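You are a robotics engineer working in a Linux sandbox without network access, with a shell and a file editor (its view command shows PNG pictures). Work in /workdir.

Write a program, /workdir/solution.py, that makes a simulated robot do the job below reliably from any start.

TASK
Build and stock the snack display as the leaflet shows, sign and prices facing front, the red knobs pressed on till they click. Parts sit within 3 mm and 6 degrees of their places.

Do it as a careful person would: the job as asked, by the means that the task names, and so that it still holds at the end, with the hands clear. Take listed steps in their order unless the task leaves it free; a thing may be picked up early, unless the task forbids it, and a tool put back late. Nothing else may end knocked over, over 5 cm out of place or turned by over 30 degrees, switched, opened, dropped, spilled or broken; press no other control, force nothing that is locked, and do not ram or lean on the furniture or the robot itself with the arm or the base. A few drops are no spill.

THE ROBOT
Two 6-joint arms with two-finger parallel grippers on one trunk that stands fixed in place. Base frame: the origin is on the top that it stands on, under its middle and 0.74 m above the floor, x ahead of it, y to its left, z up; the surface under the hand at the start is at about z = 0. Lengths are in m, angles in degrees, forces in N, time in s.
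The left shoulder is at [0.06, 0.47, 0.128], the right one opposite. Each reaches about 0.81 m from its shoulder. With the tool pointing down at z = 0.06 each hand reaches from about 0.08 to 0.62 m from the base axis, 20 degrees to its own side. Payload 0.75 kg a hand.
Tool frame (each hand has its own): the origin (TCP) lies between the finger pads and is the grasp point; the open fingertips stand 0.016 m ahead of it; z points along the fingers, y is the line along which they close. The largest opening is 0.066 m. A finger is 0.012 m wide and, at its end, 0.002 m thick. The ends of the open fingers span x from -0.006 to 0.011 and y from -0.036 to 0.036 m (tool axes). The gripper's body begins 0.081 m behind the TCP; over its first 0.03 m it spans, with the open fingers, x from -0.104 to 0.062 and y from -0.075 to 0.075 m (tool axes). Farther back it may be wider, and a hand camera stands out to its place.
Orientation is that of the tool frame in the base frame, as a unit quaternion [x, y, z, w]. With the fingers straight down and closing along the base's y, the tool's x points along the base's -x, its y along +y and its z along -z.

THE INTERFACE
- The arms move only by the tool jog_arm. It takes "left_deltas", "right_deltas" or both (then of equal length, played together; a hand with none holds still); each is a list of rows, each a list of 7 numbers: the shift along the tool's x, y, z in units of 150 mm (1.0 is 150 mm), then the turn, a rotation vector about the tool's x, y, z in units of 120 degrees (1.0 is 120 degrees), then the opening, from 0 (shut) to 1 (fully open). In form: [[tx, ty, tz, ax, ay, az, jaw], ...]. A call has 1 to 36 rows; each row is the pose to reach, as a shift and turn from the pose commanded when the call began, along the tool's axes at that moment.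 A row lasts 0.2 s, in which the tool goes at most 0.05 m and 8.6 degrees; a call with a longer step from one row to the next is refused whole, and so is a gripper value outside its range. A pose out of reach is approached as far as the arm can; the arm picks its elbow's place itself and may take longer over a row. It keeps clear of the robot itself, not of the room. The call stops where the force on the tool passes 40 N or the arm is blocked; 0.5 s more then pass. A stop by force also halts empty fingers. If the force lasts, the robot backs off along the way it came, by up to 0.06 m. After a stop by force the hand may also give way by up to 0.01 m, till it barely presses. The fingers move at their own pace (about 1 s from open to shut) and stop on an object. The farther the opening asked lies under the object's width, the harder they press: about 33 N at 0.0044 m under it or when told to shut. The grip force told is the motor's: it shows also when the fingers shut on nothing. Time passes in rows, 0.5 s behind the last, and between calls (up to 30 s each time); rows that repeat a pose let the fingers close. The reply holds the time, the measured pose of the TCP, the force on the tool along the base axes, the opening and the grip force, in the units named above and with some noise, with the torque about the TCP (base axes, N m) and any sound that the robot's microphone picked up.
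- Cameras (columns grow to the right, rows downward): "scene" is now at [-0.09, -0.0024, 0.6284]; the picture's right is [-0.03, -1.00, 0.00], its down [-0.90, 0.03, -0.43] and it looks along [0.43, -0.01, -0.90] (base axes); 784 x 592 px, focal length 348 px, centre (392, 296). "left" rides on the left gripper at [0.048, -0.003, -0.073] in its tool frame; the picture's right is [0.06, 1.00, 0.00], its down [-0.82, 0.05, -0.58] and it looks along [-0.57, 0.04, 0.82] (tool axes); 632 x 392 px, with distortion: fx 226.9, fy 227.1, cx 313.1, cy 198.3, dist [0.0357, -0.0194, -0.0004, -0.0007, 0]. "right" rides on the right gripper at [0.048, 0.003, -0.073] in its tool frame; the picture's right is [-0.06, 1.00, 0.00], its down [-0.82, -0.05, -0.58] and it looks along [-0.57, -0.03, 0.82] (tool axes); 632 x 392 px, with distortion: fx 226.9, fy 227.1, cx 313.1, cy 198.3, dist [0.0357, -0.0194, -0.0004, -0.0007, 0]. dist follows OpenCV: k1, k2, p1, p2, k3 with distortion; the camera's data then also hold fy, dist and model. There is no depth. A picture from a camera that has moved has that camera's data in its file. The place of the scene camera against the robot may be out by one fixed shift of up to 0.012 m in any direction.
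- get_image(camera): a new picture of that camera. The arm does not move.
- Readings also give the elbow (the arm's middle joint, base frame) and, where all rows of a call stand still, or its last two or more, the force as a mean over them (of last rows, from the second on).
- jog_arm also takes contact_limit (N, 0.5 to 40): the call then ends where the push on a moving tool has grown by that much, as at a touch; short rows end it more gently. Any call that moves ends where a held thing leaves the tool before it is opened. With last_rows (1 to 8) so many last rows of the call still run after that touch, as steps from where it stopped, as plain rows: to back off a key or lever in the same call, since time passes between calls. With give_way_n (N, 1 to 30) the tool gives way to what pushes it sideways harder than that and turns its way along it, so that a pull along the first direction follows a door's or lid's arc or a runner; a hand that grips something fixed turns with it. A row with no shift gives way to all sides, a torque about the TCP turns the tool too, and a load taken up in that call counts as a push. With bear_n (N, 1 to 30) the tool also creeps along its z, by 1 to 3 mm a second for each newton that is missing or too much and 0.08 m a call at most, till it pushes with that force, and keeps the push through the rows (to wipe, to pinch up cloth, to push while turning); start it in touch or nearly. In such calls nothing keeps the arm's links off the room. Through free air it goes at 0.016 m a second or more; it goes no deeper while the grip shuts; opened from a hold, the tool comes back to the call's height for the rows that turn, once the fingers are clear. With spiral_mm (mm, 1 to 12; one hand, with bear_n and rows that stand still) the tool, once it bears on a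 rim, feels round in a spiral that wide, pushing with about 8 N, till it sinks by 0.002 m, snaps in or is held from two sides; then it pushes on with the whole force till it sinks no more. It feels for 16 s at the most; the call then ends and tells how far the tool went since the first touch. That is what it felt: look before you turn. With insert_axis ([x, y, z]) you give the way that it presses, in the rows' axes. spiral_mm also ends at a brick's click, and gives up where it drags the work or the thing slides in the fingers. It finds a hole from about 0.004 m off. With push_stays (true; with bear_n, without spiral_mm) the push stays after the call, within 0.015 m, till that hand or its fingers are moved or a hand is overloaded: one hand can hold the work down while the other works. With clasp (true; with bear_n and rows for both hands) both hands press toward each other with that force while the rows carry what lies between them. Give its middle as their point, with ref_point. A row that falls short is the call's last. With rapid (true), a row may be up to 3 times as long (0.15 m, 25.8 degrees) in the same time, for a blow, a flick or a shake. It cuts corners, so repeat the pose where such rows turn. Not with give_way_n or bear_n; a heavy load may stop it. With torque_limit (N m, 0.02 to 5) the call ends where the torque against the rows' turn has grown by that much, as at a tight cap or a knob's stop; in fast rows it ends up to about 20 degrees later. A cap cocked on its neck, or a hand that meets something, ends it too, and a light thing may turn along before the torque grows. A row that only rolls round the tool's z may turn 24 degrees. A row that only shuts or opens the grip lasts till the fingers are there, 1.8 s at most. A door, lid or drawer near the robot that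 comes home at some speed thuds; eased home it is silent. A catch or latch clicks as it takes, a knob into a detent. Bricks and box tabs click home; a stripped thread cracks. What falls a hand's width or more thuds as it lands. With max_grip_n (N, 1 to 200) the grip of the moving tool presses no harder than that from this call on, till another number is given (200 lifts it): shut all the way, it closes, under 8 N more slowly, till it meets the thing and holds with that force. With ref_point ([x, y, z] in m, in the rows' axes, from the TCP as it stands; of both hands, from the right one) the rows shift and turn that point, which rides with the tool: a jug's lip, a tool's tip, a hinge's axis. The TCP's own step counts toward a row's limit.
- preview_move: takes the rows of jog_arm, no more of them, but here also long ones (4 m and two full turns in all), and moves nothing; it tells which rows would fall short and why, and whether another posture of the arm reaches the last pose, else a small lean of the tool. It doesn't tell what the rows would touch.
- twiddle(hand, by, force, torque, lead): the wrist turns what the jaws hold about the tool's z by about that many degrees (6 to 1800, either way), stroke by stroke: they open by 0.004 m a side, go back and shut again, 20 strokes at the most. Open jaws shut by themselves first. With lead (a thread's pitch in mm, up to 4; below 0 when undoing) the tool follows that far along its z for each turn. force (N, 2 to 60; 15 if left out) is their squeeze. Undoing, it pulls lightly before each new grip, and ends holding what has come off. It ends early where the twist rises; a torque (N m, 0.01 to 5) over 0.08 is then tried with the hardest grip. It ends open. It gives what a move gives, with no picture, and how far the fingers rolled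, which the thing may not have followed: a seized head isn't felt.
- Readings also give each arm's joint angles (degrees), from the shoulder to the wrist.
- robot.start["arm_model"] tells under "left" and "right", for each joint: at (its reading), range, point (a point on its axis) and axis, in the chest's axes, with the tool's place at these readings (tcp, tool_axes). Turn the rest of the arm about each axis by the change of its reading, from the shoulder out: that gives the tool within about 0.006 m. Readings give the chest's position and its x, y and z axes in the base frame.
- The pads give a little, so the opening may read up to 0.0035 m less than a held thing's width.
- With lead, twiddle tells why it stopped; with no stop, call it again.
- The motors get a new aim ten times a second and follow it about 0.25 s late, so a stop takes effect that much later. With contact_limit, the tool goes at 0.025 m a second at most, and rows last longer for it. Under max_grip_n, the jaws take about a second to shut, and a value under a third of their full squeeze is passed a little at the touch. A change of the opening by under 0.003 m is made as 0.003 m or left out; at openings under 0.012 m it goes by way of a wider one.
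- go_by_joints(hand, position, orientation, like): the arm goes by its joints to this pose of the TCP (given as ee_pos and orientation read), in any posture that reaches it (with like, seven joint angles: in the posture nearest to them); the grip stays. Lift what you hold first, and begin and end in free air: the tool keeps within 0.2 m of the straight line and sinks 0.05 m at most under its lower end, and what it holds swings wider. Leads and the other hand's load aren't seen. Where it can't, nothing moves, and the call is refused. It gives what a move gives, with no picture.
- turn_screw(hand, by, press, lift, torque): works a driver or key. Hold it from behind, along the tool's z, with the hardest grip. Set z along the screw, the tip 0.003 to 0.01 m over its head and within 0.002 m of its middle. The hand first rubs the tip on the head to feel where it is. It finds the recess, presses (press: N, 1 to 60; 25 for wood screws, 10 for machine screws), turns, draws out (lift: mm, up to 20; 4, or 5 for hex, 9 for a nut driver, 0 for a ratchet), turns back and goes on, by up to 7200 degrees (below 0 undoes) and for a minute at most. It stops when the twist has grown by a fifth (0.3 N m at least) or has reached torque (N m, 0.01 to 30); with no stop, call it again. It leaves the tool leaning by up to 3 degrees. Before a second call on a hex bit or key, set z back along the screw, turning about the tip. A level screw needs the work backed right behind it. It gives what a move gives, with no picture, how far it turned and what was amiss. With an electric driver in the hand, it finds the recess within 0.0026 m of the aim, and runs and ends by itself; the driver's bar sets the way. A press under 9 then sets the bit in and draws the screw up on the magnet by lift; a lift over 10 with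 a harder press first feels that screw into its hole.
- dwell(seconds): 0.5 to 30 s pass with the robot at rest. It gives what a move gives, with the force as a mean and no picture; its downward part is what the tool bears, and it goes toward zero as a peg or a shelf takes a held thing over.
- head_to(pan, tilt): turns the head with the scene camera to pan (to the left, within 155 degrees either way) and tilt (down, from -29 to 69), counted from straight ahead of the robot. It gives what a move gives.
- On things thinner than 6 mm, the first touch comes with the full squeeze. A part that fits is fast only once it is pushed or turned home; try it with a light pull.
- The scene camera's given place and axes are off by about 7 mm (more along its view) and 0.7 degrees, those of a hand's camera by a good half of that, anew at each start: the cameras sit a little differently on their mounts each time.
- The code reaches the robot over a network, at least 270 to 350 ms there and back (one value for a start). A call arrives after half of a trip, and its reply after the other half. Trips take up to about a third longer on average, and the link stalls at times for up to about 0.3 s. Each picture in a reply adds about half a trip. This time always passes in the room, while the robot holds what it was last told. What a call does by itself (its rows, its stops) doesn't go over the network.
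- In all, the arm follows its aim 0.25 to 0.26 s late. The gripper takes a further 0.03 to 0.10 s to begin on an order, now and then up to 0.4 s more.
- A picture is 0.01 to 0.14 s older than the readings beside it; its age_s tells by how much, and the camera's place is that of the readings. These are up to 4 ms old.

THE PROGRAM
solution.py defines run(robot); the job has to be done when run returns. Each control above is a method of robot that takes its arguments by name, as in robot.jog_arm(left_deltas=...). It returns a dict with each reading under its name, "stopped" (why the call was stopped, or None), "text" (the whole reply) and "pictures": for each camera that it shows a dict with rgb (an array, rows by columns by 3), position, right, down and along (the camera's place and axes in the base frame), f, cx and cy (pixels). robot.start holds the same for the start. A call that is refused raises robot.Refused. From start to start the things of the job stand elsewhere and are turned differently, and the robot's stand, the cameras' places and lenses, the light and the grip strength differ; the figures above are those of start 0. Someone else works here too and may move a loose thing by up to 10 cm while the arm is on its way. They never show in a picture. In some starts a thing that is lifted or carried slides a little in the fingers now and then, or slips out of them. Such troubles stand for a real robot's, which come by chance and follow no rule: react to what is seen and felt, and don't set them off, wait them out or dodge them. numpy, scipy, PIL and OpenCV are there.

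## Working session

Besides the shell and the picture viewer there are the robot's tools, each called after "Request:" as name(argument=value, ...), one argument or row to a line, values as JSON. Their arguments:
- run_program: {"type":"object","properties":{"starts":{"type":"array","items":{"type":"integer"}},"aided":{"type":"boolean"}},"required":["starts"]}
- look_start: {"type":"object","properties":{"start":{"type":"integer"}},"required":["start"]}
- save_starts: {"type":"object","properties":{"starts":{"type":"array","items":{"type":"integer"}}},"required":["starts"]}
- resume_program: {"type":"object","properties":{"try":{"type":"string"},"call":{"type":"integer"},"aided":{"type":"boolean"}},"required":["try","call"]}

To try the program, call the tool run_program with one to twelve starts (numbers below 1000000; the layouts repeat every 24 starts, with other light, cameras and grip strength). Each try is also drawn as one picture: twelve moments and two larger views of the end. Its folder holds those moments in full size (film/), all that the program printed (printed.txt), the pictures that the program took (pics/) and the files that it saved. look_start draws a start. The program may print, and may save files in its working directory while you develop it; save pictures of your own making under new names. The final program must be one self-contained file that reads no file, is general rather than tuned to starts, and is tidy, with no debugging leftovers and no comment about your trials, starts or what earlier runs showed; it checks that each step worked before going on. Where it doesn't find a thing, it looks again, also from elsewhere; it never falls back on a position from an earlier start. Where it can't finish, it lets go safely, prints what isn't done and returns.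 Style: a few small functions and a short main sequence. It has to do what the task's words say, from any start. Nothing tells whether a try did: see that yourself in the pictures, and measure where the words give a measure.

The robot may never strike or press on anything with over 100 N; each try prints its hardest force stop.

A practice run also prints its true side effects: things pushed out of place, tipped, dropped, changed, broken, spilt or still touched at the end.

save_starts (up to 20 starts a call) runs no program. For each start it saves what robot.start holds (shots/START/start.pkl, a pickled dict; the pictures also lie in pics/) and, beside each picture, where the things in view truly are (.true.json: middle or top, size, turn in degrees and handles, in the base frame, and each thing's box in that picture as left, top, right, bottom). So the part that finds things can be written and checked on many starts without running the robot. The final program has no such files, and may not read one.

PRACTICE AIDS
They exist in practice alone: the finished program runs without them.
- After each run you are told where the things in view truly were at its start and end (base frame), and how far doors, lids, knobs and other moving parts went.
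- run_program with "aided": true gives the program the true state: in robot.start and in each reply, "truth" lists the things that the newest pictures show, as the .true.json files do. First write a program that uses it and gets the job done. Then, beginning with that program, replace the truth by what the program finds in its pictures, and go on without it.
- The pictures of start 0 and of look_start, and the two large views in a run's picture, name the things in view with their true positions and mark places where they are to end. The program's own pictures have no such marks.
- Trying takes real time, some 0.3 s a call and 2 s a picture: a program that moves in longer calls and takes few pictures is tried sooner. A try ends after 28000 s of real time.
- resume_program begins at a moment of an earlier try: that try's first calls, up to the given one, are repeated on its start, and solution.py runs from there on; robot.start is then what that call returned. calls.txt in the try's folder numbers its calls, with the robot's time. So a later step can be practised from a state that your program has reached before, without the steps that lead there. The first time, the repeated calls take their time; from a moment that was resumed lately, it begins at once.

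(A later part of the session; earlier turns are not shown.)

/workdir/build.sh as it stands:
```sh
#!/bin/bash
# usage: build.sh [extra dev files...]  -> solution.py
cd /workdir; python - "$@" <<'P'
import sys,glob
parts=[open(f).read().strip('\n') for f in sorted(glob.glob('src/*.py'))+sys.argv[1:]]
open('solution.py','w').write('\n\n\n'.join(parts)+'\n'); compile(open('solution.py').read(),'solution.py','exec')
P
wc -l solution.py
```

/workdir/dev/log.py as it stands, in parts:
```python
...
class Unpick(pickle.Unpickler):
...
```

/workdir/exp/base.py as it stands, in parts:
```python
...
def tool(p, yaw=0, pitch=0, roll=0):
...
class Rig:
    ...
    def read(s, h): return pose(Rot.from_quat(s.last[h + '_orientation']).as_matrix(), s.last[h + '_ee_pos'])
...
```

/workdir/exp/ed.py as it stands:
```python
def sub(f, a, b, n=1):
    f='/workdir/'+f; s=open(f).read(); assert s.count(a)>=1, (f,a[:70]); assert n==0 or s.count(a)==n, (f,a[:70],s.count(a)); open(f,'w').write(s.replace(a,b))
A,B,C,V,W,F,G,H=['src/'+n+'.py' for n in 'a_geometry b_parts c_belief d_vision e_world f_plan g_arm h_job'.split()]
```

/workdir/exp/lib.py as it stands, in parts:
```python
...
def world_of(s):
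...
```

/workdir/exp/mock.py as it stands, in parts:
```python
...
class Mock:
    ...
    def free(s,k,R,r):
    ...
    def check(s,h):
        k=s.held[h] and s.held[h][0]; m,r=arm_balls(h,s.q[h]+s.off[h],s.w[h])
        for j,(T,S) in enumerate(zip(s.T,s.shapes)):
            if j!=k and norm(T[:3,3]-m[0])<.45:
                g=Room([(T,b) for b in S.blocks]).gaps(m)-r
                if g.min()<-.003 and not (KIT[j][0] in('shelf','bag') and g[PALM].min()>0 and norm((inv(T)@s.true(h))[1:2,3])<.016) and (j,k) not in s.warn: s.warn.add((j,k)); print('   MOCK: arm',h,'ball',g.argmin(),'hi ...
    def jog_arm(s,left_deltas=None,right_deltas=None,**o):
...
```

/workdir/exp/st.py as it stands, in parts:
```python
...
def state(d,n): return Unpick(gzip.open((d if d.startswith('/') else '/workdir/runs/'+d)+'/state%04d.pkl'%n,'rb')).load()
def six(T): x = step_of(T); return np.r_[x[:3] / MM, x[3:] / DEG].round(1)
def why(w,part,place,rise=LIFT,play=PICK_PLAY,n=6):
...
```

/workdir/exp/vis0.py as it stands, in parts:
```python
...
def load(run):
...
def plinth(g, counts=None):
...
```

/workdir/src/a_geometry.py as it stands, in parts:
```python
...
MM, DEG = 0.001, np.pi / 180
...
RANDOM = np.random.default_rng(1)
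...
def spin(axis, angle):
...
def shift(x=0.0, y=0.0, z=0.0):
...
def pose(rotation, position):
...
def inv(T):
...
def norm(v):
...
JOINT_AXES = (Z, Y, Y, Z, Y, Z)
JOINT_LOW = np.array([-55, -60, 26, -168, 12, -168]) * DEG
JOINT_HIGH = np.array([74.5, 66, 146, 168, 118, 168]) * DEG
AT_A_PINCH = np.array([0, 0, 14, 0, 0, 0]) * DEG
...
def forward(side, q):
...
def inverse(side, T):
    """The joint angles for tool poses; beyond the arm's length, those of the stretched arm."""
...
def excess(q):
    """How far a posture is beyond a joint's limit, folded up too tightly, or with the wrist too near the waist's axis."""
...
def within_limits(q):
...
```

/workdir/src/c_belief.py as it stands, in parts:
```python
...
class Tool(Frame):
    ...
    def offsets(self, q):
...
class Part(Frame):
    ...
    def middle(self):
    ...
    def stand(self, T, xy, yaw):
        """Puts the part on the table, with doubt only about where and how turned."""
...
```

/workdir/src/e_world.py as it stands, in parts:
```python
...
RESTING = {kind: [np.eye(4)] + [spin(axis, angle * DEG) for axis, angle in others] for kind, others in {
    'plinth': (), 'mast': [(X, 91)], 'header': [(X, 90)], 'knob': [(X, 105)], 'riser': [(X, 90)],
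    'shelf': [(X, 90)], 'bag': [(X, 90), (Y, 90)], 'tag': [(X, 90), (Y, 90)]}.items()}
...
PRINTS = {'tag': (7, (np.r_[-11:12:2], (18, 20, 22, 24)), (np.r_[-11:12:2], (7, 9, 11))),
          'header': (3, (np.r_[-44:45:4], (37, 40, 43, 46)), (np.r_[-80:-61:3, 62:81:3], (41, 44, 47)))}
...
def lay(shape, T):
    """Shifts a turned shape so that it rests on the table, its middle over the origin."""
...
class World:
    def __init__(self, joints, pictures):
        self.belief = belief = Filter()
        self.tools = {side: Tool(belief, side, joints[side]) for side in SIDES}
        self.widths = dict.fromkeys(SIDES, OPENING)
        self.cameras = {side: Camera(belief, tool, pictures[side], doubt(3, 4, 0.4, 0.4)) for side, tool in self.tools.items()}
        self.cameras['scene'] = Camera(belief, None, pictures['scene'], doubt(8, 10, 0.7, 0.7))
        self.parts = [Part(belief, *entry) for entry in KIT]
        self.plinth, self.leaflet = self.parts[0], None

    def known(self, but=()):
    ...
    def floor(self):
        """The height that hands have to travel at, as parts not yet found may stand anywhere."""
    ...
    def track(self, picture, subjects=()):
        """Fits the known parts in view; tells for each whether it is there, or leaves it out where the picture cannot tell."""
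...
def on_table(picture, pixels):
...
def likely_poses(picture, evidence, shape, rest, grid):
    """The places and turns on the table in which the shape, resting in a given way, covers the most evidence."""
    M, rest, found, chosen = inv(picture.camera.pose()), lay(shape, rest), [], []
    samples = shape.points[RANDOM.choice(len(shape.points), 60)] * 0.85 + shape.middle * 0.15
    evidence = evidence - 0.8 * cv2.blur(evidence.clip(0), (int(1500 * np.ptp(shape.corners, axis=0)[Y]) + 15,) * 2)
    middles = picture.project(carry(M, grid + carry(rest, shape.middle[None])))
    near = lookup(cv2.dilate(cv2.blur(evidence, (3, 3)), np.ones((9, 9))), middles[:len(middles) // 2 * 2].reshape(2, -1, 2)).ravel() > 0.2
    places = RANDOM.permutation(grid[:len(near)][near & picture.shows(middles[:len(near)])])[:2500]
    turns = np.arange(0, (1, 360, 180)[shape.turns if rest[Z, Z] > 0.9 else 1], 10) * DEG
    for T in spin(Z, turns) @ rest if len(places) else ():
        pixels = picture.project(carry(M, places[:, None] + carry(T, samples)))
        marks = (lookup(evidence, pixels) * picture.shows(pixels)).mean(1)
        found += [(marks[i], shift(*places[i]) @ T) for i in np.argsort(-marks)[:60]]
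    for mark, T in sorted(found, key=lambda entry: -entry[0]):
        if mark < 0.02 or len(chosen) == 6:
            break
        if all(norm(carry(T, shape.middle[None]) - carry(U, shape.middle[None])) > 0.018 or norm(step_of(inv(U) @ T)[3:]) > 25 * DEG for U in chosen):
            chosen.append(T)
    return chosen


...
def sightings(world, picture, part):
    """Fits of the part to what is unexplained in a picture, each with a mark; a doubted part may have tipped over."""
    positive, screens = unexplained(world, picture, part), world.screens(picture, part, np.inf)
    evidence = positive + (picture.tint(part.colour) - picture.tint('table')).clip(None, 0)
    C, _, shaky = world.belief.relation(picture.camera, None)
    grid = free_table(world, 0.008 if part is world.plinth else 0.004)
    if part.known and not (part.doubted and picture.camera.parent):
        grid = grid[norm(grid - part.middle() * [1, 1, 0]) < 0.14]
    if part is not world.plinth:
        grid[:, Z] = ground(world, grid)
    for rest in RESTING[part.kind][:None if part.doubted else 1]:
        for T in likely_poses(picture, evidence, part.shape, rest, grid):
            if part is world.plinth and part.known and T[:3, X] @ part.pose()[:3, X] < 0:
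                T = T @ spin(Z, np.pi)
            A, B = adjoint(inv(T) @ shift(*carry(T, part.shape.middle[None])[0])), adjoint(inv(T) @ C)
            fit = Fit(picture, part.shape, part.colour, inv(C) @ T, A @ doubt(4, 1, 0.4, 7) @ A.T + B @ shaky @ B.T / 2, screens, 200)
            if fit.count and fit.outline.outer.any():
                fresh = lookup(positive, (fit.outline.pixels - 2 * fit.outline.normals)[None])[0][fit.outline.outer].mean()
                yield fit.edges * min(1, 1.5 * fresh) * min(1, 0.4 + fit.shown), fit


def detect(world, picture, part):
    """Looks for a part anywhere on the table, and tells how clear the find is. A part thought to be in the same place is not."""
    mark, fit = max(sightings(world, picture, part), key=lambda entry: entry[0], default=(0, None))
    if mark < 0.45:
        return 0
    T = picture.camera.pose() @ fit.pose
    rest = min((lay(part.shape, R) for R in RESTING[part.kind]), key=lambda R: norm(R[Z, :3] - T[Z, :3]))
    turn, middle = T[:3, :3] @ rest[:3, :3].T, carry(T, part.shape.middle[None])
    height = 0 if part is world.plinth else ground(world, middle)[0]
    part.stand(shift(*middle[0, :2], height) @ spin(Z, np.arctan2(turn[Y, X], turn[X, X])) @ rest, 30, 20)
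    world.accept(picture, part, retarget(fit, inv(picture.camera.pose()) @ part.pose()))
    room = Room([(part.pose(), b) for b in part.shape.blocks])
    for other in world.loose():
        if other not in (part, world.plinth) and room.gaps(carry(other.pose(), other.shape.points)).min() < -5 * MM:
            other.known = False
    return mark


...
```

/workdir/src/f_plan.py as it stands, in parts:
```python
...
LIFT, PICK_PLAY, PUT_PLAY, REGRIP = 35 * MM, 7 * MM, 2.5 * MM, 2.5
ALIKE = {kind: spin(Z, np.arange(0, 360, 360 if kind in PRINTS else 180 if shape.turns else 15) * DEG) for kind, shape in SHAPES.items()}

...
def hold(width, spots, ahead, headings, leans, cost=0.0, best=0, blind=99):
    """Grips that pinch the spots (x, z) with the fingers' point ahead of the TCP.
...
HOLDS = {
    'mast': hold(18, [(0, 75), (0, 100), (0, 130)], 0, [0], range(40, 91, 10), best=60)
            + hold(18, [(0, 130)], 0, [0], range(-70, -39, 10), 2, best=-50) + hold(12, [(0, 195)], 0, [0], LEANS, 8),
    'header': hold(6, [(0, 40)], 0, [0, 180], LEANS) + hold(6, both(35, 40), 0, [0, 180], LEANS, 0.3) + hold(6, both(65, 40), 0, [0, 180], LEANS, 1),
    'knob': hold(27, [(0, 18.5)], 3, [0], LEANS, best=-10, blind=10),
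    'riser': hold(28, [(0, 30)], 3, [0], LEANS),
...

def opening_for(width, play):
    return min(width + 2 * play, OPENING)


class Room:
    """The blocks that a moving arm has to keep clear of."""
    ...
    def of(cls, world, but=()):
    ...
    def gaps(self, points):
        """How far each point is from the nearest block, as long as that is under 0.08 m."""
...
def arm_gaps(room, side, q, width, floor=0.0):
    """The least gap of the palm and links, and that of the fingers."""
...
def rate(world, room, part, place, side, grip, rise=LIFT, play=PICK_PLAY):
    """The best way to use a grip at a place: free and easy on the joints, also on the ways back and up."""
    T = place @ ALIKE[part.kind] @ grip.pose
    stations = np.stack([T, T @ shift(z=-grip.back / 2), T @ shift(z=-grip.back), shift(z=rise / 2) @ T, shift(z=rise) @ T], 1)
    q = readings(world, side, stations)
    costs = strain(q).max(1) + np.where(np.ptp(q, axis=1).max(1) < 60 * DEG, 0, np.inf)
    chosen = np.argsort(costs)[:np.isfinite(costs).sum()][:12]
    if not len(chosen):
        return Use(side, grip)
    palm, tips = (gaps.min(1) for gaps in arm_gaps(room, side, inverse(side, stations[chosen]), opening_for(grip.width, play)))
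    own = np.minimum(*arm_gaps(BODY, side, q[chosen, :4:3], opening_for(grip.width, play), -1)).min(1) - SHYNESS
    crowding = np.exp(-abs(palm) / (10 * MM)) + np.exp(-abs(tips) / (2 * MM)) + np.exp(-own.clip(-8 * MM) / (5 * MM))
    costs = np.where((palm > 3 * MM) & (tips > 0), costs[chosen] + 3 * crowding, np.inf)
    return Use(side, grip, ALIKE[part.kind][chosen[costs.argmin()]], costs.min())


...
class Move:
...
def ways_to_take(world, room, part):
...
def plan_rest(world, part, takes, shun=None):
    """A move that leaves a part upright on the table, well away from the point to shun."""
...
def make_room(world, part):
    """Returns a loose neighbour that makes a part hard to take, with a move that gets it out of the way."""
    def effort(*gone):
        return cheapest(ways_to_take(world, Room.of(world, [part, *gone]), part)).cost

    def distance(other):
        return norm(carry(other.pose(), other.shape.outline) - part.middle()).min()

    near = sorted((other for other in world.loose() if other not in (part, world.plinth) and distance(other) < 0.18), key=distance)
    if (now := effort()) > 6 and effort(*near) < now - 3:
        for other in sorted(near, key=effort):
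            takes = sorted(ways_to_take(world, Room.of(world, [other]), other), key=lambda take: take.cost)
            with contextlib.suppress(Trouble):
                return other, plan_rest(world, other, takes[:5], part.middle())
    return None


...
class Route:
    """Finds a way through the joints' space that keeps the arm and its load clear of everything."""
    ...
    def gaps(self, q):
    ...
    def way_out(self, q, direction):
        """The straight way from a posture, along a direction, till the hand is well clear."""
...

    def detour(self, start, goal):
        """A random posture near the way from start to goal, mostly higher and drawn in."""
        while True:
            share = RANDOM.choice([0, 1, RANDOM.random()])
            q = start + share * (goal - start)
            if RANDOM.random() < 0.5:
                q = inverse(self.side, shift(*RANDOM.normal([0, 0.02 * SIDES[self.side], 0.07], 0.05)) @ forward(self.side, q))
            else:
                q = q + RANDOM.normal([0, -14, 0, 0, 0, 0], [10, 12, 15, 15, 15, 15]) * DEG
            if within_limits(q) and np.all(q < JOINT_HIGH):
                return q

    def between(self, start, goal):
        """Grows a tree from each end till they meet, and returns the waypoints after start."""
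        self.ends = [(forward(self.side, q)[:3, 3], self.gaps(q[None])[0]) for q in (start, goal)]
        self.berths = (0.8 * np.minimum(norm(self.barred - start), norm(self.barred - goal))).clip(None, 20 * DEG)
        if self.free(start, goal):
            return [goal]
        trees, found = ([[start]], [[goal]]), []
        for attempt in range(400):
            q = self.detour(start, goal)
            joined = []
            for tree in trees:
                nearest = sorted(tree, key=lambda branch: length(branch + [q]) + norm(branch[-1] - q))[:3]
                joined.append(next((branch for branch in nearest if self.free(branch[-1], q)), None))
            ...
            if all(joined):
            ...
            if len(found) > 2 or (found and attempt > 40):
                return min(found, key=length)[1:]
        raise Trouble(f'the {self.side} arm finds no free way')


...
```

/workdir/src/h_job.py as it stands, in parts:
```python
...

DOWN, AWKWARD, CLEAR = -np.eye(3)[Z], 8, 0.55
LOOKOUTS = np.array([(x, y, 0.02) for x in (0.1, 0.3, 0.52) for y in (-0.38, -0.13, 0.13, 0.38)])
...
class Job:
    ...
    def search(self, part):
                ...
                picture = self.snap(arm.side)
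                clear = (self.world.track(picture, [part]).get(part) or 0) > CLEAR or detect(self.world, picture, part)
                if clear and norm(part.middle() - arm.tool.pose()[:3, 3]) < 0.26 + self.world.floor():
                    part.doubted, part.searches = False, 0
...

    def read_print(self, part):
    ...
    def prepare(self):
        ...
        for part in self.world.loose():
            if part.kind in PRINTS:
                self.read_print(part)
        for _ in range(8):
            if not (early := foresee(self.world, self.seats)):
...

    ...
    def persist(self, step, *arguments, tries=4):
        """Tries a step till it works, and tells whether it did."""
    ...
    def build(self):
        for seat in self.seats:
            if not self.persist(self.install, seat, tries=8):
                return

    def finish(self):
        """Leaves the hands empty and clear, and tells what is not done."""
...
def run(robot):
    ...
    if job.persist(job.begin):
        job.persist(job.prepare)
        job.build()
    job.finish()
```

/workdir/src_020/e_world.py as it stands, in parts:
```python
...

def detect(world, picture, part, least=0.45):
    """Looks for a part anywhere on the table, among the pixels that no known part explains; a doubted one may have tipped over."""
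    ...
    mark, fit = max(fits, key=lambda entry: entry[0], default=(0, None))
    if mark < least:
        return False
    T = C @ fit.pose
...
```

```bash
cd /workdir; cat > /tmp/e6.py <<'E'
exec(open('/workdir/exp/ed.py').read())
sub(A,"[-55, -60, 26, -168, 12, -168]","[-55, -60, 26, -168, 12, -172]")
sub(A,"[74.5, 66, 146, 168, 118, 168]","[74.5, 66, 146, 168, 118, 172]")
sub(F,"180 if shape.turns else 15)","180 if shape.turns else 7.5)")
sub(F,"[:np.isfinite(costs).sum()][:12]","[:np.isfinite(costs).sum()][:24]")
sub(F,"(now := effort()) > 6 and effort(*near) < now - 3:","(now := effort()) > 6 and effort(*near) < now - 2:")
E
python /tmp/e6.py; export OMP_NUM_THREADS=1; python exp/plan.py -v 5 | cut -c1-700 & (./build.sh dev/log.py; D=/tmp/mock2 DROP="4 9" python exp/mock.py 3 2>&1 | tail -12 | cut -c1-220); wait
```

```text
2147 solution.py
5 yaw -80 38s regrips 6 mas L18@0,130/60(0); mas R18@0,130/40(0); hea L6@0,40/-10(1); kno L27@1,21/20(6); kno !CLEAR riserL28@1,33/30(1) L27@-3,20/-60(7); ris L28@2,32/40(2); ris L28@-2,32/-50(3); she L13@33,28/0(1); she L13@33,28/20(2); bag R52@0,61/-20(3); bag R52@0,61/0(6) L52@0,76/-20(4); bag R52@0,76/-20(4); bag R52@0,60/-40(6) R52@0,76/0(2); bag R52@0,61/-20(8) R3@-6,86/-30(7); bag R52@0,76/0(4); tag L36@0,31/-40(8) L36@0,38/0(5); tag R36@0,38/-5(7); tag R36@0,32/30(8) R36@0,38/5(5)
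Trouble: the knob has slipped out of the fingers
Trouble: no hand can take the knob
Trouble: no hand can take the knob
Trouble: no hand can take the knob
Trouble: no hand can take the knob
Trouble: no hand can take the knob
Trouble: no hand can take the knob
Trouble: no hand can take the knob
Trouble: no hand can take the knob
Not in place: right knob, left riser, right riser, lower shelf, upper shelf, upper green bag, upper pink bag, upper blue bag, lower green bag, lower pink bag, lower blue bag, pink tag, green tag, blue tag
MOCK sim 315 s, 104 calls, 76 pictures, cpu 76 s
header[-1.5, 76.3, 151.0] knob[-98.5, 77.3, 208.0] mast[95.7, 78.0, 10.0] mast[-99.0, 76.3, 10.0]
```

```bash
cd /workdir; export OMP_NUM_THREADS=1; cat > exp/lying.py <<'E'
"""can fallen parts be taken and stood up?"""
exec(open('/workdir/exp/st.py').read())
w,st=world_of(0); w.plinth.stand(shift(.5,-.3),1,1); rng=np.random.default_rng(0)
for kind in sys.argv[1:] or list(RESTING)[1:]:
    a=next(a for a in w.parts if a.kind==kind)
    for R in RESTING[kind][1:]:
        out=[]
        for k in range(10):
            a.stand(shift(rng.uniform(.15,.45),rng.uniform(-.1,.3))@spin(Z,k*36*DEG)@lay(a.shape,R),1,1)
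            takes=sorted(ways_to_take(w,Room.of(w,[a]),a),key=lambda t:t.cost); takes=[t for t in takes if np.isfinite(t.cost)]
            try:
                m=plan_rest(w,a,takes[:14]); G=m.grip.pose; out.append('w%d/%d(%.0f)'%(m.grip.width/MM,np.arctan2(G[2,0],-G[2,2])/DEG,m.cost))
            except Trouble: out.append('-%d'%len(takes))
        print(kind,R[2,:3].round(1),*out,flush=True)
    a.known=False
E
sed -i "s/'knob': \[(X, 105)\]/'knob': [(X, 82)]/" src/e_world.py; python exp/lying.py
```

```text
mast [ 0.  1. -0.] -0 -0 -0 -0 -0 -0 -0 -0 -0 -0
header [0. 1. 0.] -0 -0 -0 -0 -0 -0 -0 -0 -0 -0
knob [0.  1.  0.1] w27/-50(2) w27/-50(2) w27/-50(2) w27/-50(2) w27/-50(3) w27/-50(2) w27/-50(3) -0 w27/-50(3) w27/-50(4)
riser [0. 1. 0.] w28/-59(2) w28/-59(2) w28/-59(2) w28/-50(2) w28/-50(2) w28/-59(2) w28/-59(6) w28/-59(3) w28/-59(3) w28/-59(2)
shelf [0. 1. 0.] w13/29(2) w27/29(3) w27/29(4) w13/29(2) w13/29(2) w13/29(2) -0 w27/29(3) -0 w13/29(2)
bag [0. 1. 0.] w52/-59(1) w52/-59(1) w52/-59(1) w52/-59(1) w52/-59(2) w52/-59(1) w52/-59(1) w52/-59(1) w52/-59(1) w52/-59(2)
bag [-1.  0.  0.] w26/-50(1) w26/-50(1) w26/-50(1) w26/-50(1) -0 w26/-59(1) w26/-50(1) w26/49(4) w26/-59(2) -0
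tag [0. 1. 0.] -0 -0 -0 -0 -0 -0 -0 -0 -0 -0
tag [-1.  0.  0.] w14/-50(1) w14/40(1) w14/40(1) w14/-59(7) w14/-59(2) w14/-59(3) -0 w14/40(1) w14/-50(1) -0
```

```bash
cd /workdir; cat > /tmp/e7.py <<'E'
exec(open('/workdir/exp/ed.py').read())
sub(F,'''

def opening_for(''','''
# Shallow grips, for parts that lie on their sides.
HOLDS['mast'] += hold(18, [(0, 100), (0, 130)], 10, [0], (-70, -60, 50, 60, 70, 80, 90), 4, best=60)
HOLDS['knob'] += hold(27, [(0, 18.5)], 8, [0], (-60, -40, -20, 20, 40, 50), 3)
HOLDS['tag'] += hold(36, [(0, 22)], 13, [90, 270], (-60, -50, 40, 50), 3)


def opening_for(''')
sub(F,'''0.3),
}


# Shallow''','''0.3),
}
# Shallow''') if '}\n\n# Shallow' in open('/workdir/'+F).read() and 0 else None
E
python /tmp/e7.py; grep -n "Shallow" -B3 -A5 src/f_plan.py | cut -c1-120; export OMP_NUM_THREADS=1; python exp/lying.py mast knob tag;  ./build.sh dev/log.py; (D=/tmp/mock1 DROP="1 4 9" python exp/mock.py 3 2>&1 | tail -12 | cut -c1-220 > /tmp/m1.txt &  D=/tmp/mock2 MOVE="-4 1" DROP="12 14" python exp/mock.py 5 2>&1 | tail -12 | cut -c1-220; wait; cat /tmp/m1.txt)
```

```text
44-    'tag': hold(36, [(0, 25)], 8, [90, 270], LEANS) + hold(36, [(0, 27)], 11, [90, 270], range(-15, 16, 5), 1) + hold
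45-}
46-
47:# Shallow grips, for parts that lie on their sides.
48-HOLDS['mast'] += hold(18, [(0, 100), (0, 130)], 10, [0], (-70, -60, 50, 60, 70, 80, 90), 4, best=60)
49-HOLDS['knob'] += hold(27, [(0, 18.5)], 8, [0], (-60, -40, -20, 20, 40, 50), 3)
50-HOLDS['tag'] += hold(36, [(0, 22)], 13, [90, 270], (-60, -50, 40, 50), 3)
51-
52-
mast [ 0.  1. -0.] w18/80(2) w18/80(2) w18/80(3) w18/80(2) w18/80(2) w18/80(2) w18/80(2) w18/80(2) w18/80(2) w18/80(3)
knob [0.  1.  0.1] w27/-50(4) w27/-50(3) w27/-59(4) w27/-50(2) w27/-50(2) w27/-50(2) w27/-59(5) w27/-50(3) w27/-50(3) w27/-59(4)
tag [0. 1. 0.] w36/-59(3) w36/-59(3) w36/-59(3) w36/-59(3) w36/-59(4) w36/-59(3) w36/-59(3) -0 w36/-59(3) w36/-59(4)
tag [-1.  0.  0.] w14/-59(2) w14/40(1) w14/40(1) -0 -0 w14/-59(2) w14/-59(2) w14/-59(2) w14/-50(1) -0
2152 solution.py
Trouble: the shelf has slipped out of the fingers
Trouble: no hand can take the pink tag
Trouble: no hand can take the pink tag
Trouble: no hand can take the pink tag
Trouble: no hand can take the pink tag
Trouble: no hand can take the pink tag
Trouble: no hand can take the pink tag
Trouble: no hand can take the pink tag
Trouble: no hand can take the pink tag
Not in place: pink tag, green tag, blue tag
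MOCK sim 1259 s, 472 calls, 253 pictures, cpu 327 s
header[-1.6, 78.3, 151.0] shelf[0.5, 23.7, 62.0] shelf[0.3, -35.4, 22.0] bag[-64.6, 25.7, 70.0] bag[-66.7, -36.4, 30.0] bag[1.5, 23.7, 70.0] bag[1.2, -35.2, 30.0] bag[67.5, 25.9, 70.0] bag[66.2, -35.1, 30.0] knob[-100.5,
   MOCK: dropped ('header', 'yellow') [0.65 0.38 0.01] [0. 1. 0.]
Trouble: the header has slipped out of the fingers
Trouble: no hand can take the header
Trouble: no hand can take the header
Trouble: no hand can take the header
Trouble: no hand can take the header
Trouble: no hand can take the header
Trouble: no hand can take the header
Trouble: no hand can take the header
Not in place: header, left knob, right knob, left riser, right riser, lower shelf, upper shelf, upper green bag, upper pink bag, upper blue bag, lower green bag, lower pink bag, lower blue bag, pink tag, green tag, blue 
MOCK sim 252 s, 77 calls, 62 pictures, cpu 110 s
mast[-100.7, 77.2, 10.0] mast[97.9, 78.6, 10.0]
```

```bash
cd /workdir; export OMP_NUM_THREADS=1; grep -E "MOCK|detect|=====|TROUBLE" /tmp/mock2/log.txt | grep -v "=====.*\(bag\|riser\|knob\|mast\)" | head -24 | cut -c1-150; cat > /tmp/t.py <<'E'
exec(open('/workdir/exp/st.py').read())
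n=max(int(f[-8:-4]) for f in glob.glob('/tmp/mock2/state*.pkl')); j=state('/tmp/mock2',n); w=j.world
a=[a for a in w.parts if str(a)=='pink tag'][0]; print(a.middle(),six(inv(w.plinth.pose())@a.pose()),w.plinth.middle()); why(w,a,a.pose())
E
python /tmp/t.py
```

```text
  23   59.3 ===== prepare
  83  168.3 ===== header
  88  179.2 TROUBLE in pick : the header is not where it was
  89  179.2    detect header 0.67 [428. 282.  28.] up [ 0. -0.  1.]
  93  188.1 ===== header
 164  288.6 TROUBLE in leave : the header does not sit in its place
 167  292.9 ===== header
 182  315.7    detect plinth 0.77 [233.  65.  17.] up [-0.  0.  1.]
 182  315.7 TROUBLE in line_up : the place for the header is not where it was
 193  336.7 ===== header
 375  652.5 ===== lower shelf
 387  678.0 TROUBLE in must_follow : the shelf has slipped out of the fingers
 390  681.8    detect shelf 0 [325. 402.  75.] up [-0. -0.  1.]
 392  685.2    detect shelf 0.82 [414. 410.  12.] up [ 0. -0.  1.]
 394  688.2 ===== lower shelf
 420  727.0 ===== upper shelf
 431  752.2 TROUBLE in must_follow : the shelf has slipped out of the fingers
 434  756.0    detect shelf 0 [226. 368.  75.] up [-0. -0.  1.]
 436  759.4    detect shelf 0.93 [317. 362.  20.] up [0. 1. 0.]
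 438  762.4 ===== upper shelf
 699 1238.7 ===== pink tag
 700 1238.7 TROUBLE in install : no hand can take the pink tag
 704 1248.0 ===== pink tag
 705 1248.0 TROUBLE in install : no hand can take the pink tag
[0.09 0.04 0.02] [   2.7 -140.3    0.3    0.4   -0.    48.2] [0.23 0.06 0.02]
right 14 [ 2. 33.] -30 over [   1.  -34.  -59. -135.  -44.  -81.] palm [ 7. 10. 22.] tips [13.6 18.9 32.3]
left 36 [ 0. 33.] -30 over [   2.  -50.  -42. -129.  -20.  -95.] palm [ 7. 13. 15.] tips [ 7.  13.7 25.3]
left 14 [ 2. 33.] -30 over [   2.  -27.  -46. -148.  -25.  -31.] palm [ 7. 10. 22.] tips [13.6 18.9 32.3]
right 14 [ 1. 33.] -20 over [   5.  -33.  -54. -148.  -46.  -93.] palm [15. 17. 15.] tips [14.8 26.9 29.8]
left 14 [ 1. 33.] -20 over [   5.  -33.  -54. -154.  -36.  -34.] palm [15. 17. 15.] tips [14.8 26.9 29.8]
left 36 [ 0. 33.] -20 over [   6.  -49.  -49. -148.  -27. -115.] palm [0. 5. 0.] tips [ 8.5 21.  32.3]
```

```bash
cd /workdir; cat > /tmp/e8.py <<'E'
exec(open('/workdir/exp/ed.py').read())
sub(W,"self.plinth, self.leaflet = self.parts[0], None","self.plinth, self.leaflet, self.rearranged = self.parts[0], None, False")
sub(W,'''            other.known = False
    return mark''','''            other.known = False
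    world.rearranged = True
    return mark''')
sub(H,'''        for seat in self.seats:
            if not self.persist(self.install''','''        for seat in self.seats:
            if self.world.rearranged:
                self.persist(self.prepare)
                self.world.rearranged = False
            if not self.persist(self.install''')
sub(H,'''        job.persist(job.prepare)
''','')
sub(H,'''            if part.kind in PRINTS:
                self.read_print(part)
        for _ in range(8):''','''            if part.kind in PRINTS:
                self.read_print(part)
        for _ in range(8):''')
E
python /tmp/e8.py; export OMP_NUM_THREADS=1; ./build.sh dev/log.py; (D=/tmp/mock1 DROP="0 5 13" python exp/mock.py 13 2>&1 | tail -12 | cut -c1-220 > /tmp/m1.txt &  D=/tmp/mock2 MOVE="-4 1" DROP="12 14" python exp/mock.py 5 2>&1 | tail -12 | cut -c1-220; wait; cat /tmp/m1.txt)
```

```text
2155 solution.py
   MOCK: dropped ('shelf', 'white') [0.27 0.36 0.02] [0. 1. 0.]
Trouble: the shelf has slipped out of the fingers
Trouble: the fingers shut on 0 mm, which is not the shelf
Trouble: the fingers shut on 0 mm, which is not the shelf
Trouble: the fingers shut on 0 mm, which is not the shelf
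Trouble: the fingers shut on 0 mm, which is not the shelf
Trouble: the fingers shut on 0 mm, which is not the shelf
Trouble: the fingers shut on 0 mm, which is not the shelf
Trouble: the fingers shut on 0 mm, which is not the shelf
Not in place: upper shelf, upper green bag, upper pink bag, upper blue bag, lower green bag, lower pink bag, lower blue bag, pink tag, green tag, blue tag
MOCK sim 993 s, 353 calls, 192 pictures, cpu 239 s
header[-1.6, 78.3, 151.0] shelf[0.4, -35.1, 22.0] knob[-100.7, 75.0, 208.0] knob[98.2, 77.5, 208.0] mast[-100.8, 74.5, 10.0] mast[98.2, 78.7, 10.0] riser[-107.8, 23.5, 22.0] riser[106.5, 23.8, 22.0]
Trouble: the right arm finds no free way
Trouble: the right arm finds no free way
Trouble: the right arm finds no free way
Trouble: the right arm finds no free way
   MOCK: dropped ('bag', 'green') [ 0.27 -0.33  0.  ] [0. 0. 1.]
Trouble: the green bag has slipped out of the fingers
   MOCK: arm right ball 0 hits ('header', 'yellow') -6.4
   MOCK: arm right ball 0 hits ('mast', 'tan') -4.4
   MOCK: arm right ball 0 hits ('knob', 'red') -5.9
The display is built and stocked.
MOCK sim 1228 s, 456 calls, 222 pictures, cpu 296 s
header[-1.0, 80.3, 151.0] shelf[-0.7, 24.7, 62.0] shelf[0.8, -34.7, 22.0] bag[-66.9, -34.1, 30.0] bag[-66.3, 25.9, 70.0] bag[-0.4, 25.0, 70.0] bag[-1.4, -35.7, 30.0] bag[64.2, 26.0, 70.0] bag[67.1, -31.9, 30.0] tag[-63.2
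```

```bash
cd /workdir; export OMP_NUM_THREADS=1; sed -n '68,100p' exp/mock.py | cut -c1-330; grep -B7 -m2 "no free way" /tmp/mock1/log.txt | cut -c1-170;  grep -B6 -m1 "shut on 0" /tmp/mock2/log.txt | cut -c1-170; grep -n "MOCK" /tmp/mock1/log.txt | head
```

```text
    def jog_arm(s,left_deltas=None,right_deltas=None,**o):
        h='left' if left_deltas else 'right'; rows=np.array(left_deltas or right_deltas); s.calls+=1; s.t+=.9+.2*len(rows)
        P=s.cmd[h]@motion(rows[:,:6]*([.15]*3+[120*DEG]*3)); D=step_of(inv(np.array([s.cmd[h],*P[:-1]]))@P)
        if len(rows)>36 or norm(D[:,:3]).max()>.05 or norm(D[:,3:]).max()>8.6*DEG or not 0<=rows[:,6].min()<=rows[:,6].max()<=1: raise s.Refused('rows')
        z=None
        if s.held[h]:
            k=s.held[h][0]; kind=KIT[k][0]; U=s.T[k]; r=(inv(s.T[0])@U)[:3,3]/MM
            z=0 if abs(r[0])>130 or abs(r[1])>102 else dict(mast=10,header=151,knob=208,riser=22,shelf=22 if r[1]<0 else 62,bag=30 if r[1]<0 else 70,tag=10)[kind]
        if 'bear_n' in o and kind=='knob': s.T[k]=shift(z=z*MM-U[2,3])@U; s.held[h]=(k,inv(s.true(h))@s.T[k],s.held[h][2]); return dict(s.reply(),heard='snap')
        if 'bear_n' in o:
            s.q[h]=inverse(h,shift(z=z*MM-U[2,3])@forward(h,s.q[h])); s.cmd[h]=forward(h,s.q[h]); s.T[k]=s.true(h)@s.held[h][1]; return s.reply()
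        if abs(rows[:,:6]).max()>1e-9: P=P@motion(s.rng.normal(0,[.0003]*3+[.002]*3))
        for T,row in zip(P,rows):
            a=inverse(h,T)
            if not np.isfinite(a).all() or a[0]>76.3*DEG+s.h[0]: s.cmd[h]=forward(h,s.q[h]); return dict(s.reply(),**{h+' hand out of reach':1})
            s.cmd[h]=T; s.q[h]=np.clip(s.q[h],a-s.h,a+s.h); w=row[6]*.066; E=s.true(h)
            if s.held[h]:
                k,G,wd=s.held[h]; s.T[k]=E@G
                if w>wd:
                    s.held[h]=None; U=s.T[k]
                    if abs(U[2,3]-z*MM)<.008: s.T[k]=shift(*U[:2,3],z*MM)@spin(Z,np.arctan2(U[1,0],U[0,0]))
                elif s.grabs in EV['drop'] and s.T[k][2,3]>.06:
                    EV['drop'].remove(s.grabs); s.held[h]=None; R=RESTING[KIT[k][0]]; s.T[k]=s.free(k,spin(Z,s.rng.uniform(0,6.3))@lay(s.shapes[k],R[s.rng.integers(len(R))]),.06); s.w[h]=0; print('   MOCK: dropped',KIT[k],s.T[k][:3,3],s.T[k][2,:3]); return s.reply('the held thing left the tool')
            elif w<s.w[h]-.002:
                for k,U in enumerate(s.T):
                    if k and norm(U[:3,3]-E[:3,3])<.25:
                        for G,wd in [(g.pose,g.width) for g in GRIPS[KIT[k][0]]]:
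                            d=step_of(inv(U@ALIKE[KIT[k][0]]@G)@E); ok=(norm(d[:,:3])<.006)&(norm(d[:,3:])<9*DEG)
                            if ok.any() and w<wd<s.w[h]+.001: s.held[h]=(k,inv(E)@U,wd)
                s.grabs+=bool(s.held[h])
            for k in list(EV['move']):
                if k>=0 and norm(s.T[k][:3,3]-E[:3,3])<.2 and s.t>100 and not s.held[h] or k<0 and s.grabs==-k and s.held[h]:
                    EV['move'].remove(k); k=max(k,0); R=s.T[k].copy(); R[:2,3]=0; N=s.free(k,R,.05)@inv(s.T[k]); print('   MOCK: moved',KIT[k],N[:3,3])
 239  449.7    look riser:ok(e0.56 p0.84 s1 n152 d0.5/0.2)
 239  449.7    in hand [-0.1  0.3 -0.6 -0.2  0.1 -0. ]
 239  449.7 set down
 241  457.9    look riser:ok(e0.55 p0.84 s0 n152 d0.1/0.1)
 242  461.1    approached [-1.2 -0.3 -0.3  0.1 -0.1 -0.3] in 1
 244  463.7    grip 42.0 -> 42.0 0 tool moved [0. 0. 0.]
 246  466.0    look riser:ok(e0.73 p1.00 s0 n106 d0.2/0.1)
 246  466.0 TROUBLE in travel : the right arm finds no free way
 246  466.0 recover
 246  466.0 glance
 247  466.0    look
 247  466.0 TROUBLE in travel : the right arm finds no free way
 440  768.9 pick shelf [260. 353.  20.] left w13@-33,27 lean30 cost10.7 to [0.47 0.28]
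 441  771.2    grip 27.0 -> 27.0 0 tool moved [0. 0. 0.]
 443  776.1    look shelf:ok(e0.56 p1.00 s1 n450 d0.3/0.2)
 445  780.5    look shelf:ok(e0.45 p1.00 s0 n569 d0.3/0.0)
 446  783.3    approached [ 0.2  0.1 -0.4 -0.1  0.3  0.2] in 1
 447  784.6    grip 0.0 -> 0.0 0 tool moved [0. 0. 0.]
 447  784.6 TROUBLE in pick : the fingers shut on 0 mm, which is not the shelf
```

```bash
cd /workdir; export OMP_NUM_THREADS=1; grep -n -A14 "^ 246 .*look riser" /tmp/mock1/log.txt | tail -9 | cut -c1-150; ls /tmp/mock1/state*| head -20 | tr '\n' ' '; cat > /tmp/t.py <<'E'
exec(open('/workdir/exp/st.py').read())
n=min(m for m in (int(f[-8:-4]) for f in glob.glob('/tmp/mock1/state*.pkl')) if m>=246); j=state('/tmp/mock1',n); w=j.world; arm=j.arms['right']; print(n,(arm.tool.q/DEG).round(),six(arm.tool.pose()),arm.barred,w.floor())
r=Route(w,'right',w.widths['right']); q=arm.tool.q+arm.tool.offsets(arm.tool.q)
out=r.way_out(q,-forward('right',q)[:3,Z]); print(len(out),(out[-1]/DEG).round(),r.gaps(np.array(out))/MM, arm_gaps(r.room,'right',q,w.widths['right']))
path=inverse('right', shift(*np.outer(np.arange(0, 0.14, 0.01), -forward('right',q)[:3,Z]).T) @ forward('right', q)); print((r.gaps(path)/MM).round(),(excess(path)/DEG).round())
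print([(str(a),(a.middle()/MM).round().tolist()) for a in w.known() if norm(a.middle()-arm.tool.pose()[:3,3])<.2], on_table(w.cameras['scene'].view,w.leaflet[0]))
for k in range(4):
    t=time.time(); goal=inverse('right',shift(0.25,-0.45,0.28)@spin(Y,np.pi))
    try: print(len(r.between(out[-1],goal)),time.time()-t)
    except Trouble: print('fail',time.time()-t)
E
python /tmp/t.py
```

```text
245- 247  466.0 recover
246- 247  466.0 glance
247- 248  466.0    look
248- 248  466.0 TROUBLE in travel : the right arm finds no free way
249- 248  466.0 recover
250- 248  466.0 glance
251- 249  466.0    look
252- 249  466.0 TROUBLE in travel : the right arm finds no free way
253- 249  466.0 recover
/tmp/mock1/state0022.pkl /tmp/mock1/state0033.pkl /tmp/mock1/state0057.pkl /tmp/mock1/state0082.pkl /tmp/mock1/state0131.pkl /tmp/mock1/state0151.pkl /tmp/mock1/state0177.pkl /tmp/mock1/state0202.pkl /tmp/mock1/state0228.pkl /tmp/mock1/state0253.pkl /tmp/mock1/state0279.pkl /tmp/mock1/state0305.pkl /tmp/mock1/state0331.pkl /tmp/mock1/state0348.pkl /tmp/mock1/state0373.pkl /tmp/mock1/state0413.pkl /tmp/mock1/state0453.pkl /tmp/mock1/state0478.pkl /tmp/mock1/state0519.pkl /tmp/mock1/state0544.pkl 253 [  4. -31. 109.  -1. 101.   6.] [ 250.7 -450.4  279.9   -0.5  179.6    0.3] [] 0.075
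1 [  6. -31. 109.   0. 102.   5.] [188.74] (np.float64(0.2765795159450594), np.float64(0.26374032784350737))
[118. 118. 119. 119. 120. 120. 121. 122. 123. 124. 125. 126. 127. 129. 130.] [-16. -14. -13. -11.  -9.  -7.  -5.  -3.  -2.   0.   2.   4.   6.   8.  11.]
[] [[ 0.54 -0.01  0.  ]
 [ 0.53 -0.44  0.  ]]
1 0.002695322036743164
1 0.002386331558227539
1 0.0023813247680664062
1 0.0023703575134277344
```

```bash
cd /workdir; export OMP_NUM_THREADS=1; cat > /tmp/t.py <<'E'
exec(open('/workdir/exp/st.py').read())
w=Unpick(gzip.open('/tmp/mock1/w0247.pkl','rb')).load()[0]; tool=w.tools['right']; print((tool.q/DEG).round(),six(tool.pose()),w.floor(),w.widths)
r=Route(w,'right',w.widths['right']); q=tool.q+tool.offsets(tool.q)
out=r.way_out(q,-forward('right',q)[:3,Z]); print(len(out),(out[-1]/DEG).round(),r.gaps(np.array(out))/MM, arm_gaps(r.room,'right',q,w.widths['right']))
for d in (-forward('right',q)[:3,Z],np.eye(3)[2]):
    path=inverse('right', shift(*np.outer(np.arange(0, 0.14, 0.01), d).T) @ forward('right', q)); print(d,(r.gaps(path)/MM).round(),(excess(path)/DEG).round(),[(x/MM).round() for x in arm_gaps(r.room,'right',path,.042)])
print([(str(a),(a.middle()/MM).round().tolist()) for a in w.known() if norm(a.middle()-tool.pose()[:3,3])<.2], on_table(w.cameras['scene'].view,w.leaflet[0]))
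for k in range(4):
    t=time.time(); goal=inverse('right',shift(0.25,-0.45,0.28)@spin(Y,np.pi))
    try: print(len(r.between(out[-1],goal)),time.time()-t)
    except Trouble: print('fail',time.time()-t)
E
python /tmp/t.py
```

```text
[73. 40. 60.  9. 83. 76.] [ 161.7   48.8   78.2   -2.3 -170.2   -0.7] 0.075 {'left': np.float64(0.044), 'right': np.float64(0.042)}
5 [75. 39. 53. 10. 90. 76.] [-12.61  -2.76   7.1   16.95  20.56] (np.float64(0.024672641456127166), np.float64(0.019244212821125983))
[ 0.17 -0.01  0.99] [-13.  -3.   7.  17.  21.  19.  17.  16.  15.  17.  21.  22.  21.  23.  24.] [ 1.  1.  0.  0.  0. -0. -0. -0. -1. -1. -1. -1. -1.  9. 15.] [array([25., 29., 27., 23., 21., 19., 17., 16., 15., 17., 21., 27., 34., 42., 48.]), array([19., 26., 34., 34., 32., 31., 27., 25., 24., 22., 21., 22., 21., 23., 24.])]
[0. 0. 1.] [-13.  -3.   7.  17.  27.  27.  27.  27.  28.  31.  35.  36.  37.  40.  43.] [ 1.  1.  1.  1.  1.  1.  1.  1.  1.  1.  1.  1.  1.  1. 15.] [array([25., 31., 31., 28., 27., 27., 27., 27., 28., 31., 35., 41., 48., 55., 63.]), array([19., 26., 34., 38., 38., 37., 35., 35., 35., 35., 35., 36., 37., 40., 43.])]
[('plinth', [347.0, 38.0, 18.0]), ('pink bag', [220.0, -135.0, 40.0]), ('green bag', [105.0, -76.0, 40.0]), ('knob', [237.0, -27.0, 223.0]), ('mast', [238.0, -27.0, 114.0]), ('riser', [151.0, 50.0, 27.0])] [[ 0.54 -0.01  0.  ]
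 [ 0.53 -0.44  0.  ]]
5 0.5330512523651123
7 1.4909043312072754
fail 2.449697971343994
5 1.2769005298614502
```

```bash
cd /workdir; cat > /tmp/e9.py <<'E'
exec(open('/workdir/exp/ed.py').read())
sub(F,'''    def detour(self, start, goal):
        """A random posture near the way from start to goal, mostly higher and drawn in."""
        while True:
            share = RANDOM.choice([0, 1, RANDOM.random()])
            q = start + share * (goal - start)
''','''    def detour(self, trees):
        """A random posture near those that the trees have reached, or between them; mostly higher and drawn in."""
        start, goal = (tree[int(len(tree) * RANDOM.random() ** 2)][-1] for tree in trees)
        while True:
            share = RANDOM.choice([0, 1, RANDOM.random()])
            q = start + share * (goal - start)
''')
sub(F,"q = self.detour(start, goal)","q = self.detour(trees)")
sub(F,"for attempt in range(400):","for attempt in range(1200):")
sub(F,"            if within_limits(q) and np.all(q < JOINT_HIGH):\n                return q","            if within_limits(q := np.minimum(q, JOINT_HIGH - 0.5 * DEG)):\n                return q")
sub(F,"                return min(found, key=length)[1:]\n","                return self.shorten(min(found, key=length))[1:]\n")
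sub(F,'''    def between(self, start, goal):''','''    def shorten(self, path):
        for k in range(len(path) - 2, 0, -1):
            if self.free(path[k - 1], path[k + 1]):
                del path[k]
        return path

    def between(self, start, goal):''')
sub(W,'''        for T in likely_poses(picture, evidence, part.shape, rest, grid):
''','''        for T in likely_poses(picture, evidence, part.shape, rest, grid):
''')
sub(W,'''            chosen.append(T)
    return chosen
''','''            chosen.append(T)
    return chosen if rest[Z, Z] > 0.9 else chosen[:4] + [T @ inv(rest) @ spin(Z, np.pi) @ rest for T in chosen[:4]]
''')
sub(W,'''def detect(world, picture, part):''','''def detect(world, picture, part, least=0.45):''')
sub(W,"    if mark < 0.45:\n","    if mark < least:\n")
sub(H,'''                clear = (self.world.track(picture, [part]).get(part) or 0) > CLEAR or detect(self.world, picture, part)
                if clear and norm''','''                mark = self.world.track(picture, [part]).get(part) or 0
                mark = detect(self.world, picture, part, max(0.45, mark + 0.03)) or mark
                if mark > CLEAR and norm''')
sub(H,"-np.eye(3)[Z], 8, 0.55","-np.eye(3)[Z], 8, 0.5")
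s=open('/workdir/exp/mock.py').read(); s=s.replace("print('   MOCK: arm',","print('   MOCK:',s.calls+s.pics,'arm',"); open('/workdir/exp/mock.py','w').write(s)
E
python /tmp/e9.py; export OMP_NUM_THREADS=1; sed -i 's/range(4):/range(12):/' /tmp/t.py; python /tmp/t.py | tail -12 | tr '\n' ' ' | sed 's/\([0-9]\.[0-9]\)[0-9]*/\1/g'; ./build.sh dev/log.py; (D=/tmp/mock1 DROP="0 5 13" python exp/mock.py 13 2>&1 | tail -12 | cut -c1-220 > /tmp/m1.txt &  D=/tmp/mock2 MOVE="-4 1" DROP="12 14" python exp/mock.py 5 2>&1 | tail -12 | cut -c1-220; wait; cat /tmp/m1.txt)
```

```text
3 0.9 3 1.4 2 0.7 2 0.0 2 0.3 2 0.9 4 0.1 2 1.2 3 0.1 3 0.3 4 1.4 2 0.1 2163 solution.py
Trouble: the shelf has slipped out of the fingers
   MOCK: dropped ('shelf', 'white') [0.48 0.27 0.02] [0. 1. 0.]
Trouble: the shelf has slipped out of the fingers
Trouble: the fingers shut on 0 mm, which is not the shelf
Trouble: the fingers shut on 0 mm, which is not the shelf
Trouble: the fingers shut on 0 mm, which is not the shelf
Trouble: the fingers shut on 0 mm, which is not the shelf
Trouble: the fingers shut on 0 mm, which is not the shelf
Trouble: the fingers shut on 0 mm, which is not the shelf
Not in place: upper shelf, upper green bag, upper pink bag, upper blue bag, lower green bag, lower pink bag, lower blue bag, pink tag, green tag, blue tag
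MOCK sim 927 s, 330 calls, 173 pictures, cpu 215 s
header[-1.3, 77.3, 151.0] shelf[-0.1, -35.5, 22.0] knob[-101.6, 75.2, 208.0] knob[98.4, 78.8, 208.0] mast[-100.8, 74.7, 10.0] mast[98.2, 78.6, 10.0] riser[-108.3, 24.7, 22.0] riser[108.6, 25.5, 22.0]
Trouble: the left arm finds no free way
Trouble: the left arm finds no free way
Trouble: the left arm finds no free way
Trouble: the left arm finds no free way
Trouble: the left arm finds no free way
Trouble: the left arm finds no free way
Trouble: the left arm finds no free way
Trouble: the left arm finds no free way
Trouble: the left arm finds no free way
Not in place: green tag, blue tag
MOCK sim 1119 s, 420 calls, 203 pictures, cpu 418 s
header[-0.9, 79.6, 151.0] shelf[-0.4, 25.1, 62.0] shelf[-0.8, -34.6, 22.0] bag[-68.7, -32.2, 30.0] bag[-67.6, 27.3, 70.0] bag[-0.2, 24.8, 70.0] bag[-1.1, -35.0, 30.0] bag[66.2, 24.6, 70.0] bag[64.5, -36.9, 30.0] tag[-68.
```

```bash
cd /workdir; export OMP_NUM_THREADS=1; grep -A16 "===== green tag" /tmp/mock1/log.txt | head -34 | cut -c1-150; grep -A14 "slipped" /tmp/mock2/log.txt | tail -15 | cut -c1-150; sed -n '34,50p' exp/mock.py | cut -c1-260
```

```text
 571 1023.3 ===== green tag
 571 1023.3 glance
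 572 1023.3    look
 573 1029.0 pick green tag [ 413. -292.   16.] right w14@-3,33 lean-20 cost6.0 to [ 0.12 -0.11]
 574 1030.3    grip 28.0 -> 28.0 0 tool moved [0. 0. 0.]
 576 1034.0    look green_tag:ok(e0.97 p1.00 s0 n65 d0.7/0.0)
 578 1037.2    look green_tag:ok(e0.98 p1.00 s0 n90 d0.2/0.1)
 579 1040.0    approached [-0.2  0.  -0.3 -0.1  0.   0.2] in 1
 580 1041.3    grip 0.0 -> 13.0 0 tool moved [0. 0. 0.]
 582 1043.4    look green_tag:ok(e0.74 p0.89 s0 n106 d0.2/0.2)
 582 1043.4    in hand [-0.2 -0.2 -0.3 -0.2 -0.1  0.1]
 582 1043.4 set down
 584 1048.8    look green_tag:ok(e0.74 p0.89 s0 n106 d0.0/0.0)
 585 1052.0    approached [-0.1 -1.  -0.6  0.   0.  -0.1] in 1
 587 1054.6    grip 28.0 -> 28.0 0 tool moved [0. 0. 0.]
 589 1056.7    look green_tag:ok(e0.97 p1.00 s0 n91 d0.1/0.2)
 590 1063.9 pick green tag [ 120. -110.   16.] left w36@0,31 lean40 cost3.2
 416  753.7 TROUBLE in must_follow : the shelf has slipped out of the fingers
 416  753.7 recover
 418  757.5    grip 27.0 -> 27.0 0 tool moved [0. 0. 0.]
 418  757.5 glance
 419  757.5    look
 419  757.5    detect shelf 0.76 [469. 263.  20.] up [0. 1. 0.]
 420  763.3 glance
 421  763.3    look
 421  763.3 search shelf
 423  766.9    look shelf:ok(e0.89 p1.00 s6 n265 d1.4/0.7)
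 423  766.9    detect shelf 0 [470. 263.  20.] up [0. 1. 0.]
 423  766.9 ===== upper shelf
 423  766.9 glance
 424  766.9    look
 424  766.9 pick shelf [470. 263.  20.] left w28@106,27 lean30 cost9.9
        items=[(k,T,S,RGB[KIT[k][1]]) for k,(T,S) in enumerate(zip(s.T,s.shapes))]; faces=[]
        if c!='scene': items.append((-1,s.true(c),fingers(s.w[c]),(30,30,32)))
        for k,T,S,col in items:
            eye=(inv(T)@C)[:3,3]; kind=KIT[k][0] if k>=0 else ''
            for j,(P,V) in enumerate(zip(S.planes,S.hulls)):
                dist=9 if kind=='plinth' and j==0 else 1+norm(carry(T,V.mean(0)[None])[0]-C[:3,3])-.3*T[2,3]+.1*(kind=='shelf')-(k<0)-1.5*(kind=='bag' and any(v and v[0]==k for v in s.held.values()))
                for p in P[P[:,:3]@eye>P[:,3]]:
                    v=V[abs(V@p[:3]-p[3])<3e-6]
                    if len(v)<3: continue
                    u=v-v.mean(0); v=v[np.argsort(np.arctan2(np.cross(u[0],u)@p[:3],u@u[0]))]
                    faces.append((dist,carry(T,v),np.array(RGB['tan'] if kind=='plinth' and j else col)*(.78+.22*(T[:3,:3]@p[:3])@[-.4,.3,.86])))
                if j==0:
                    rims={'plinth':[(disc(12.5,x,78),22) for x in (-98,98)]+[(rect(37,15,x,-82),22) for x in (-66,0,66)],'shelf':[(disc(4.4,x),24) for x in (-108,108)]+[(rect(53,27,x),24) for x in (-66,0,66)]}.get(kind,[])
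                    faces+=[(dist-1e-6,carry(T,np.c_[r,np.full(len(r),z)]*MM),np.array(col)*.55) for r,z in rims if eye[2]>z*MM]
                if (kind,j) in (('tag',0),('header',2)) and eye[1]<-.007:
                    x,y,z=(12,-7,(16,29)) if kind=='tag' else (50,-3,(36,47)); faces.append((dist-1e-6,carry(T,np.array([[-x,y,z[0]],[x,y,z[0]],[x,y,z[1]],[-x,y,z[1]]])*MM),(240,240,240) if kind=='tag' else (200,30,30)))
        for _,P,col in sorted(faces,key=lambda f:-f[0]): poly(P,col)
```

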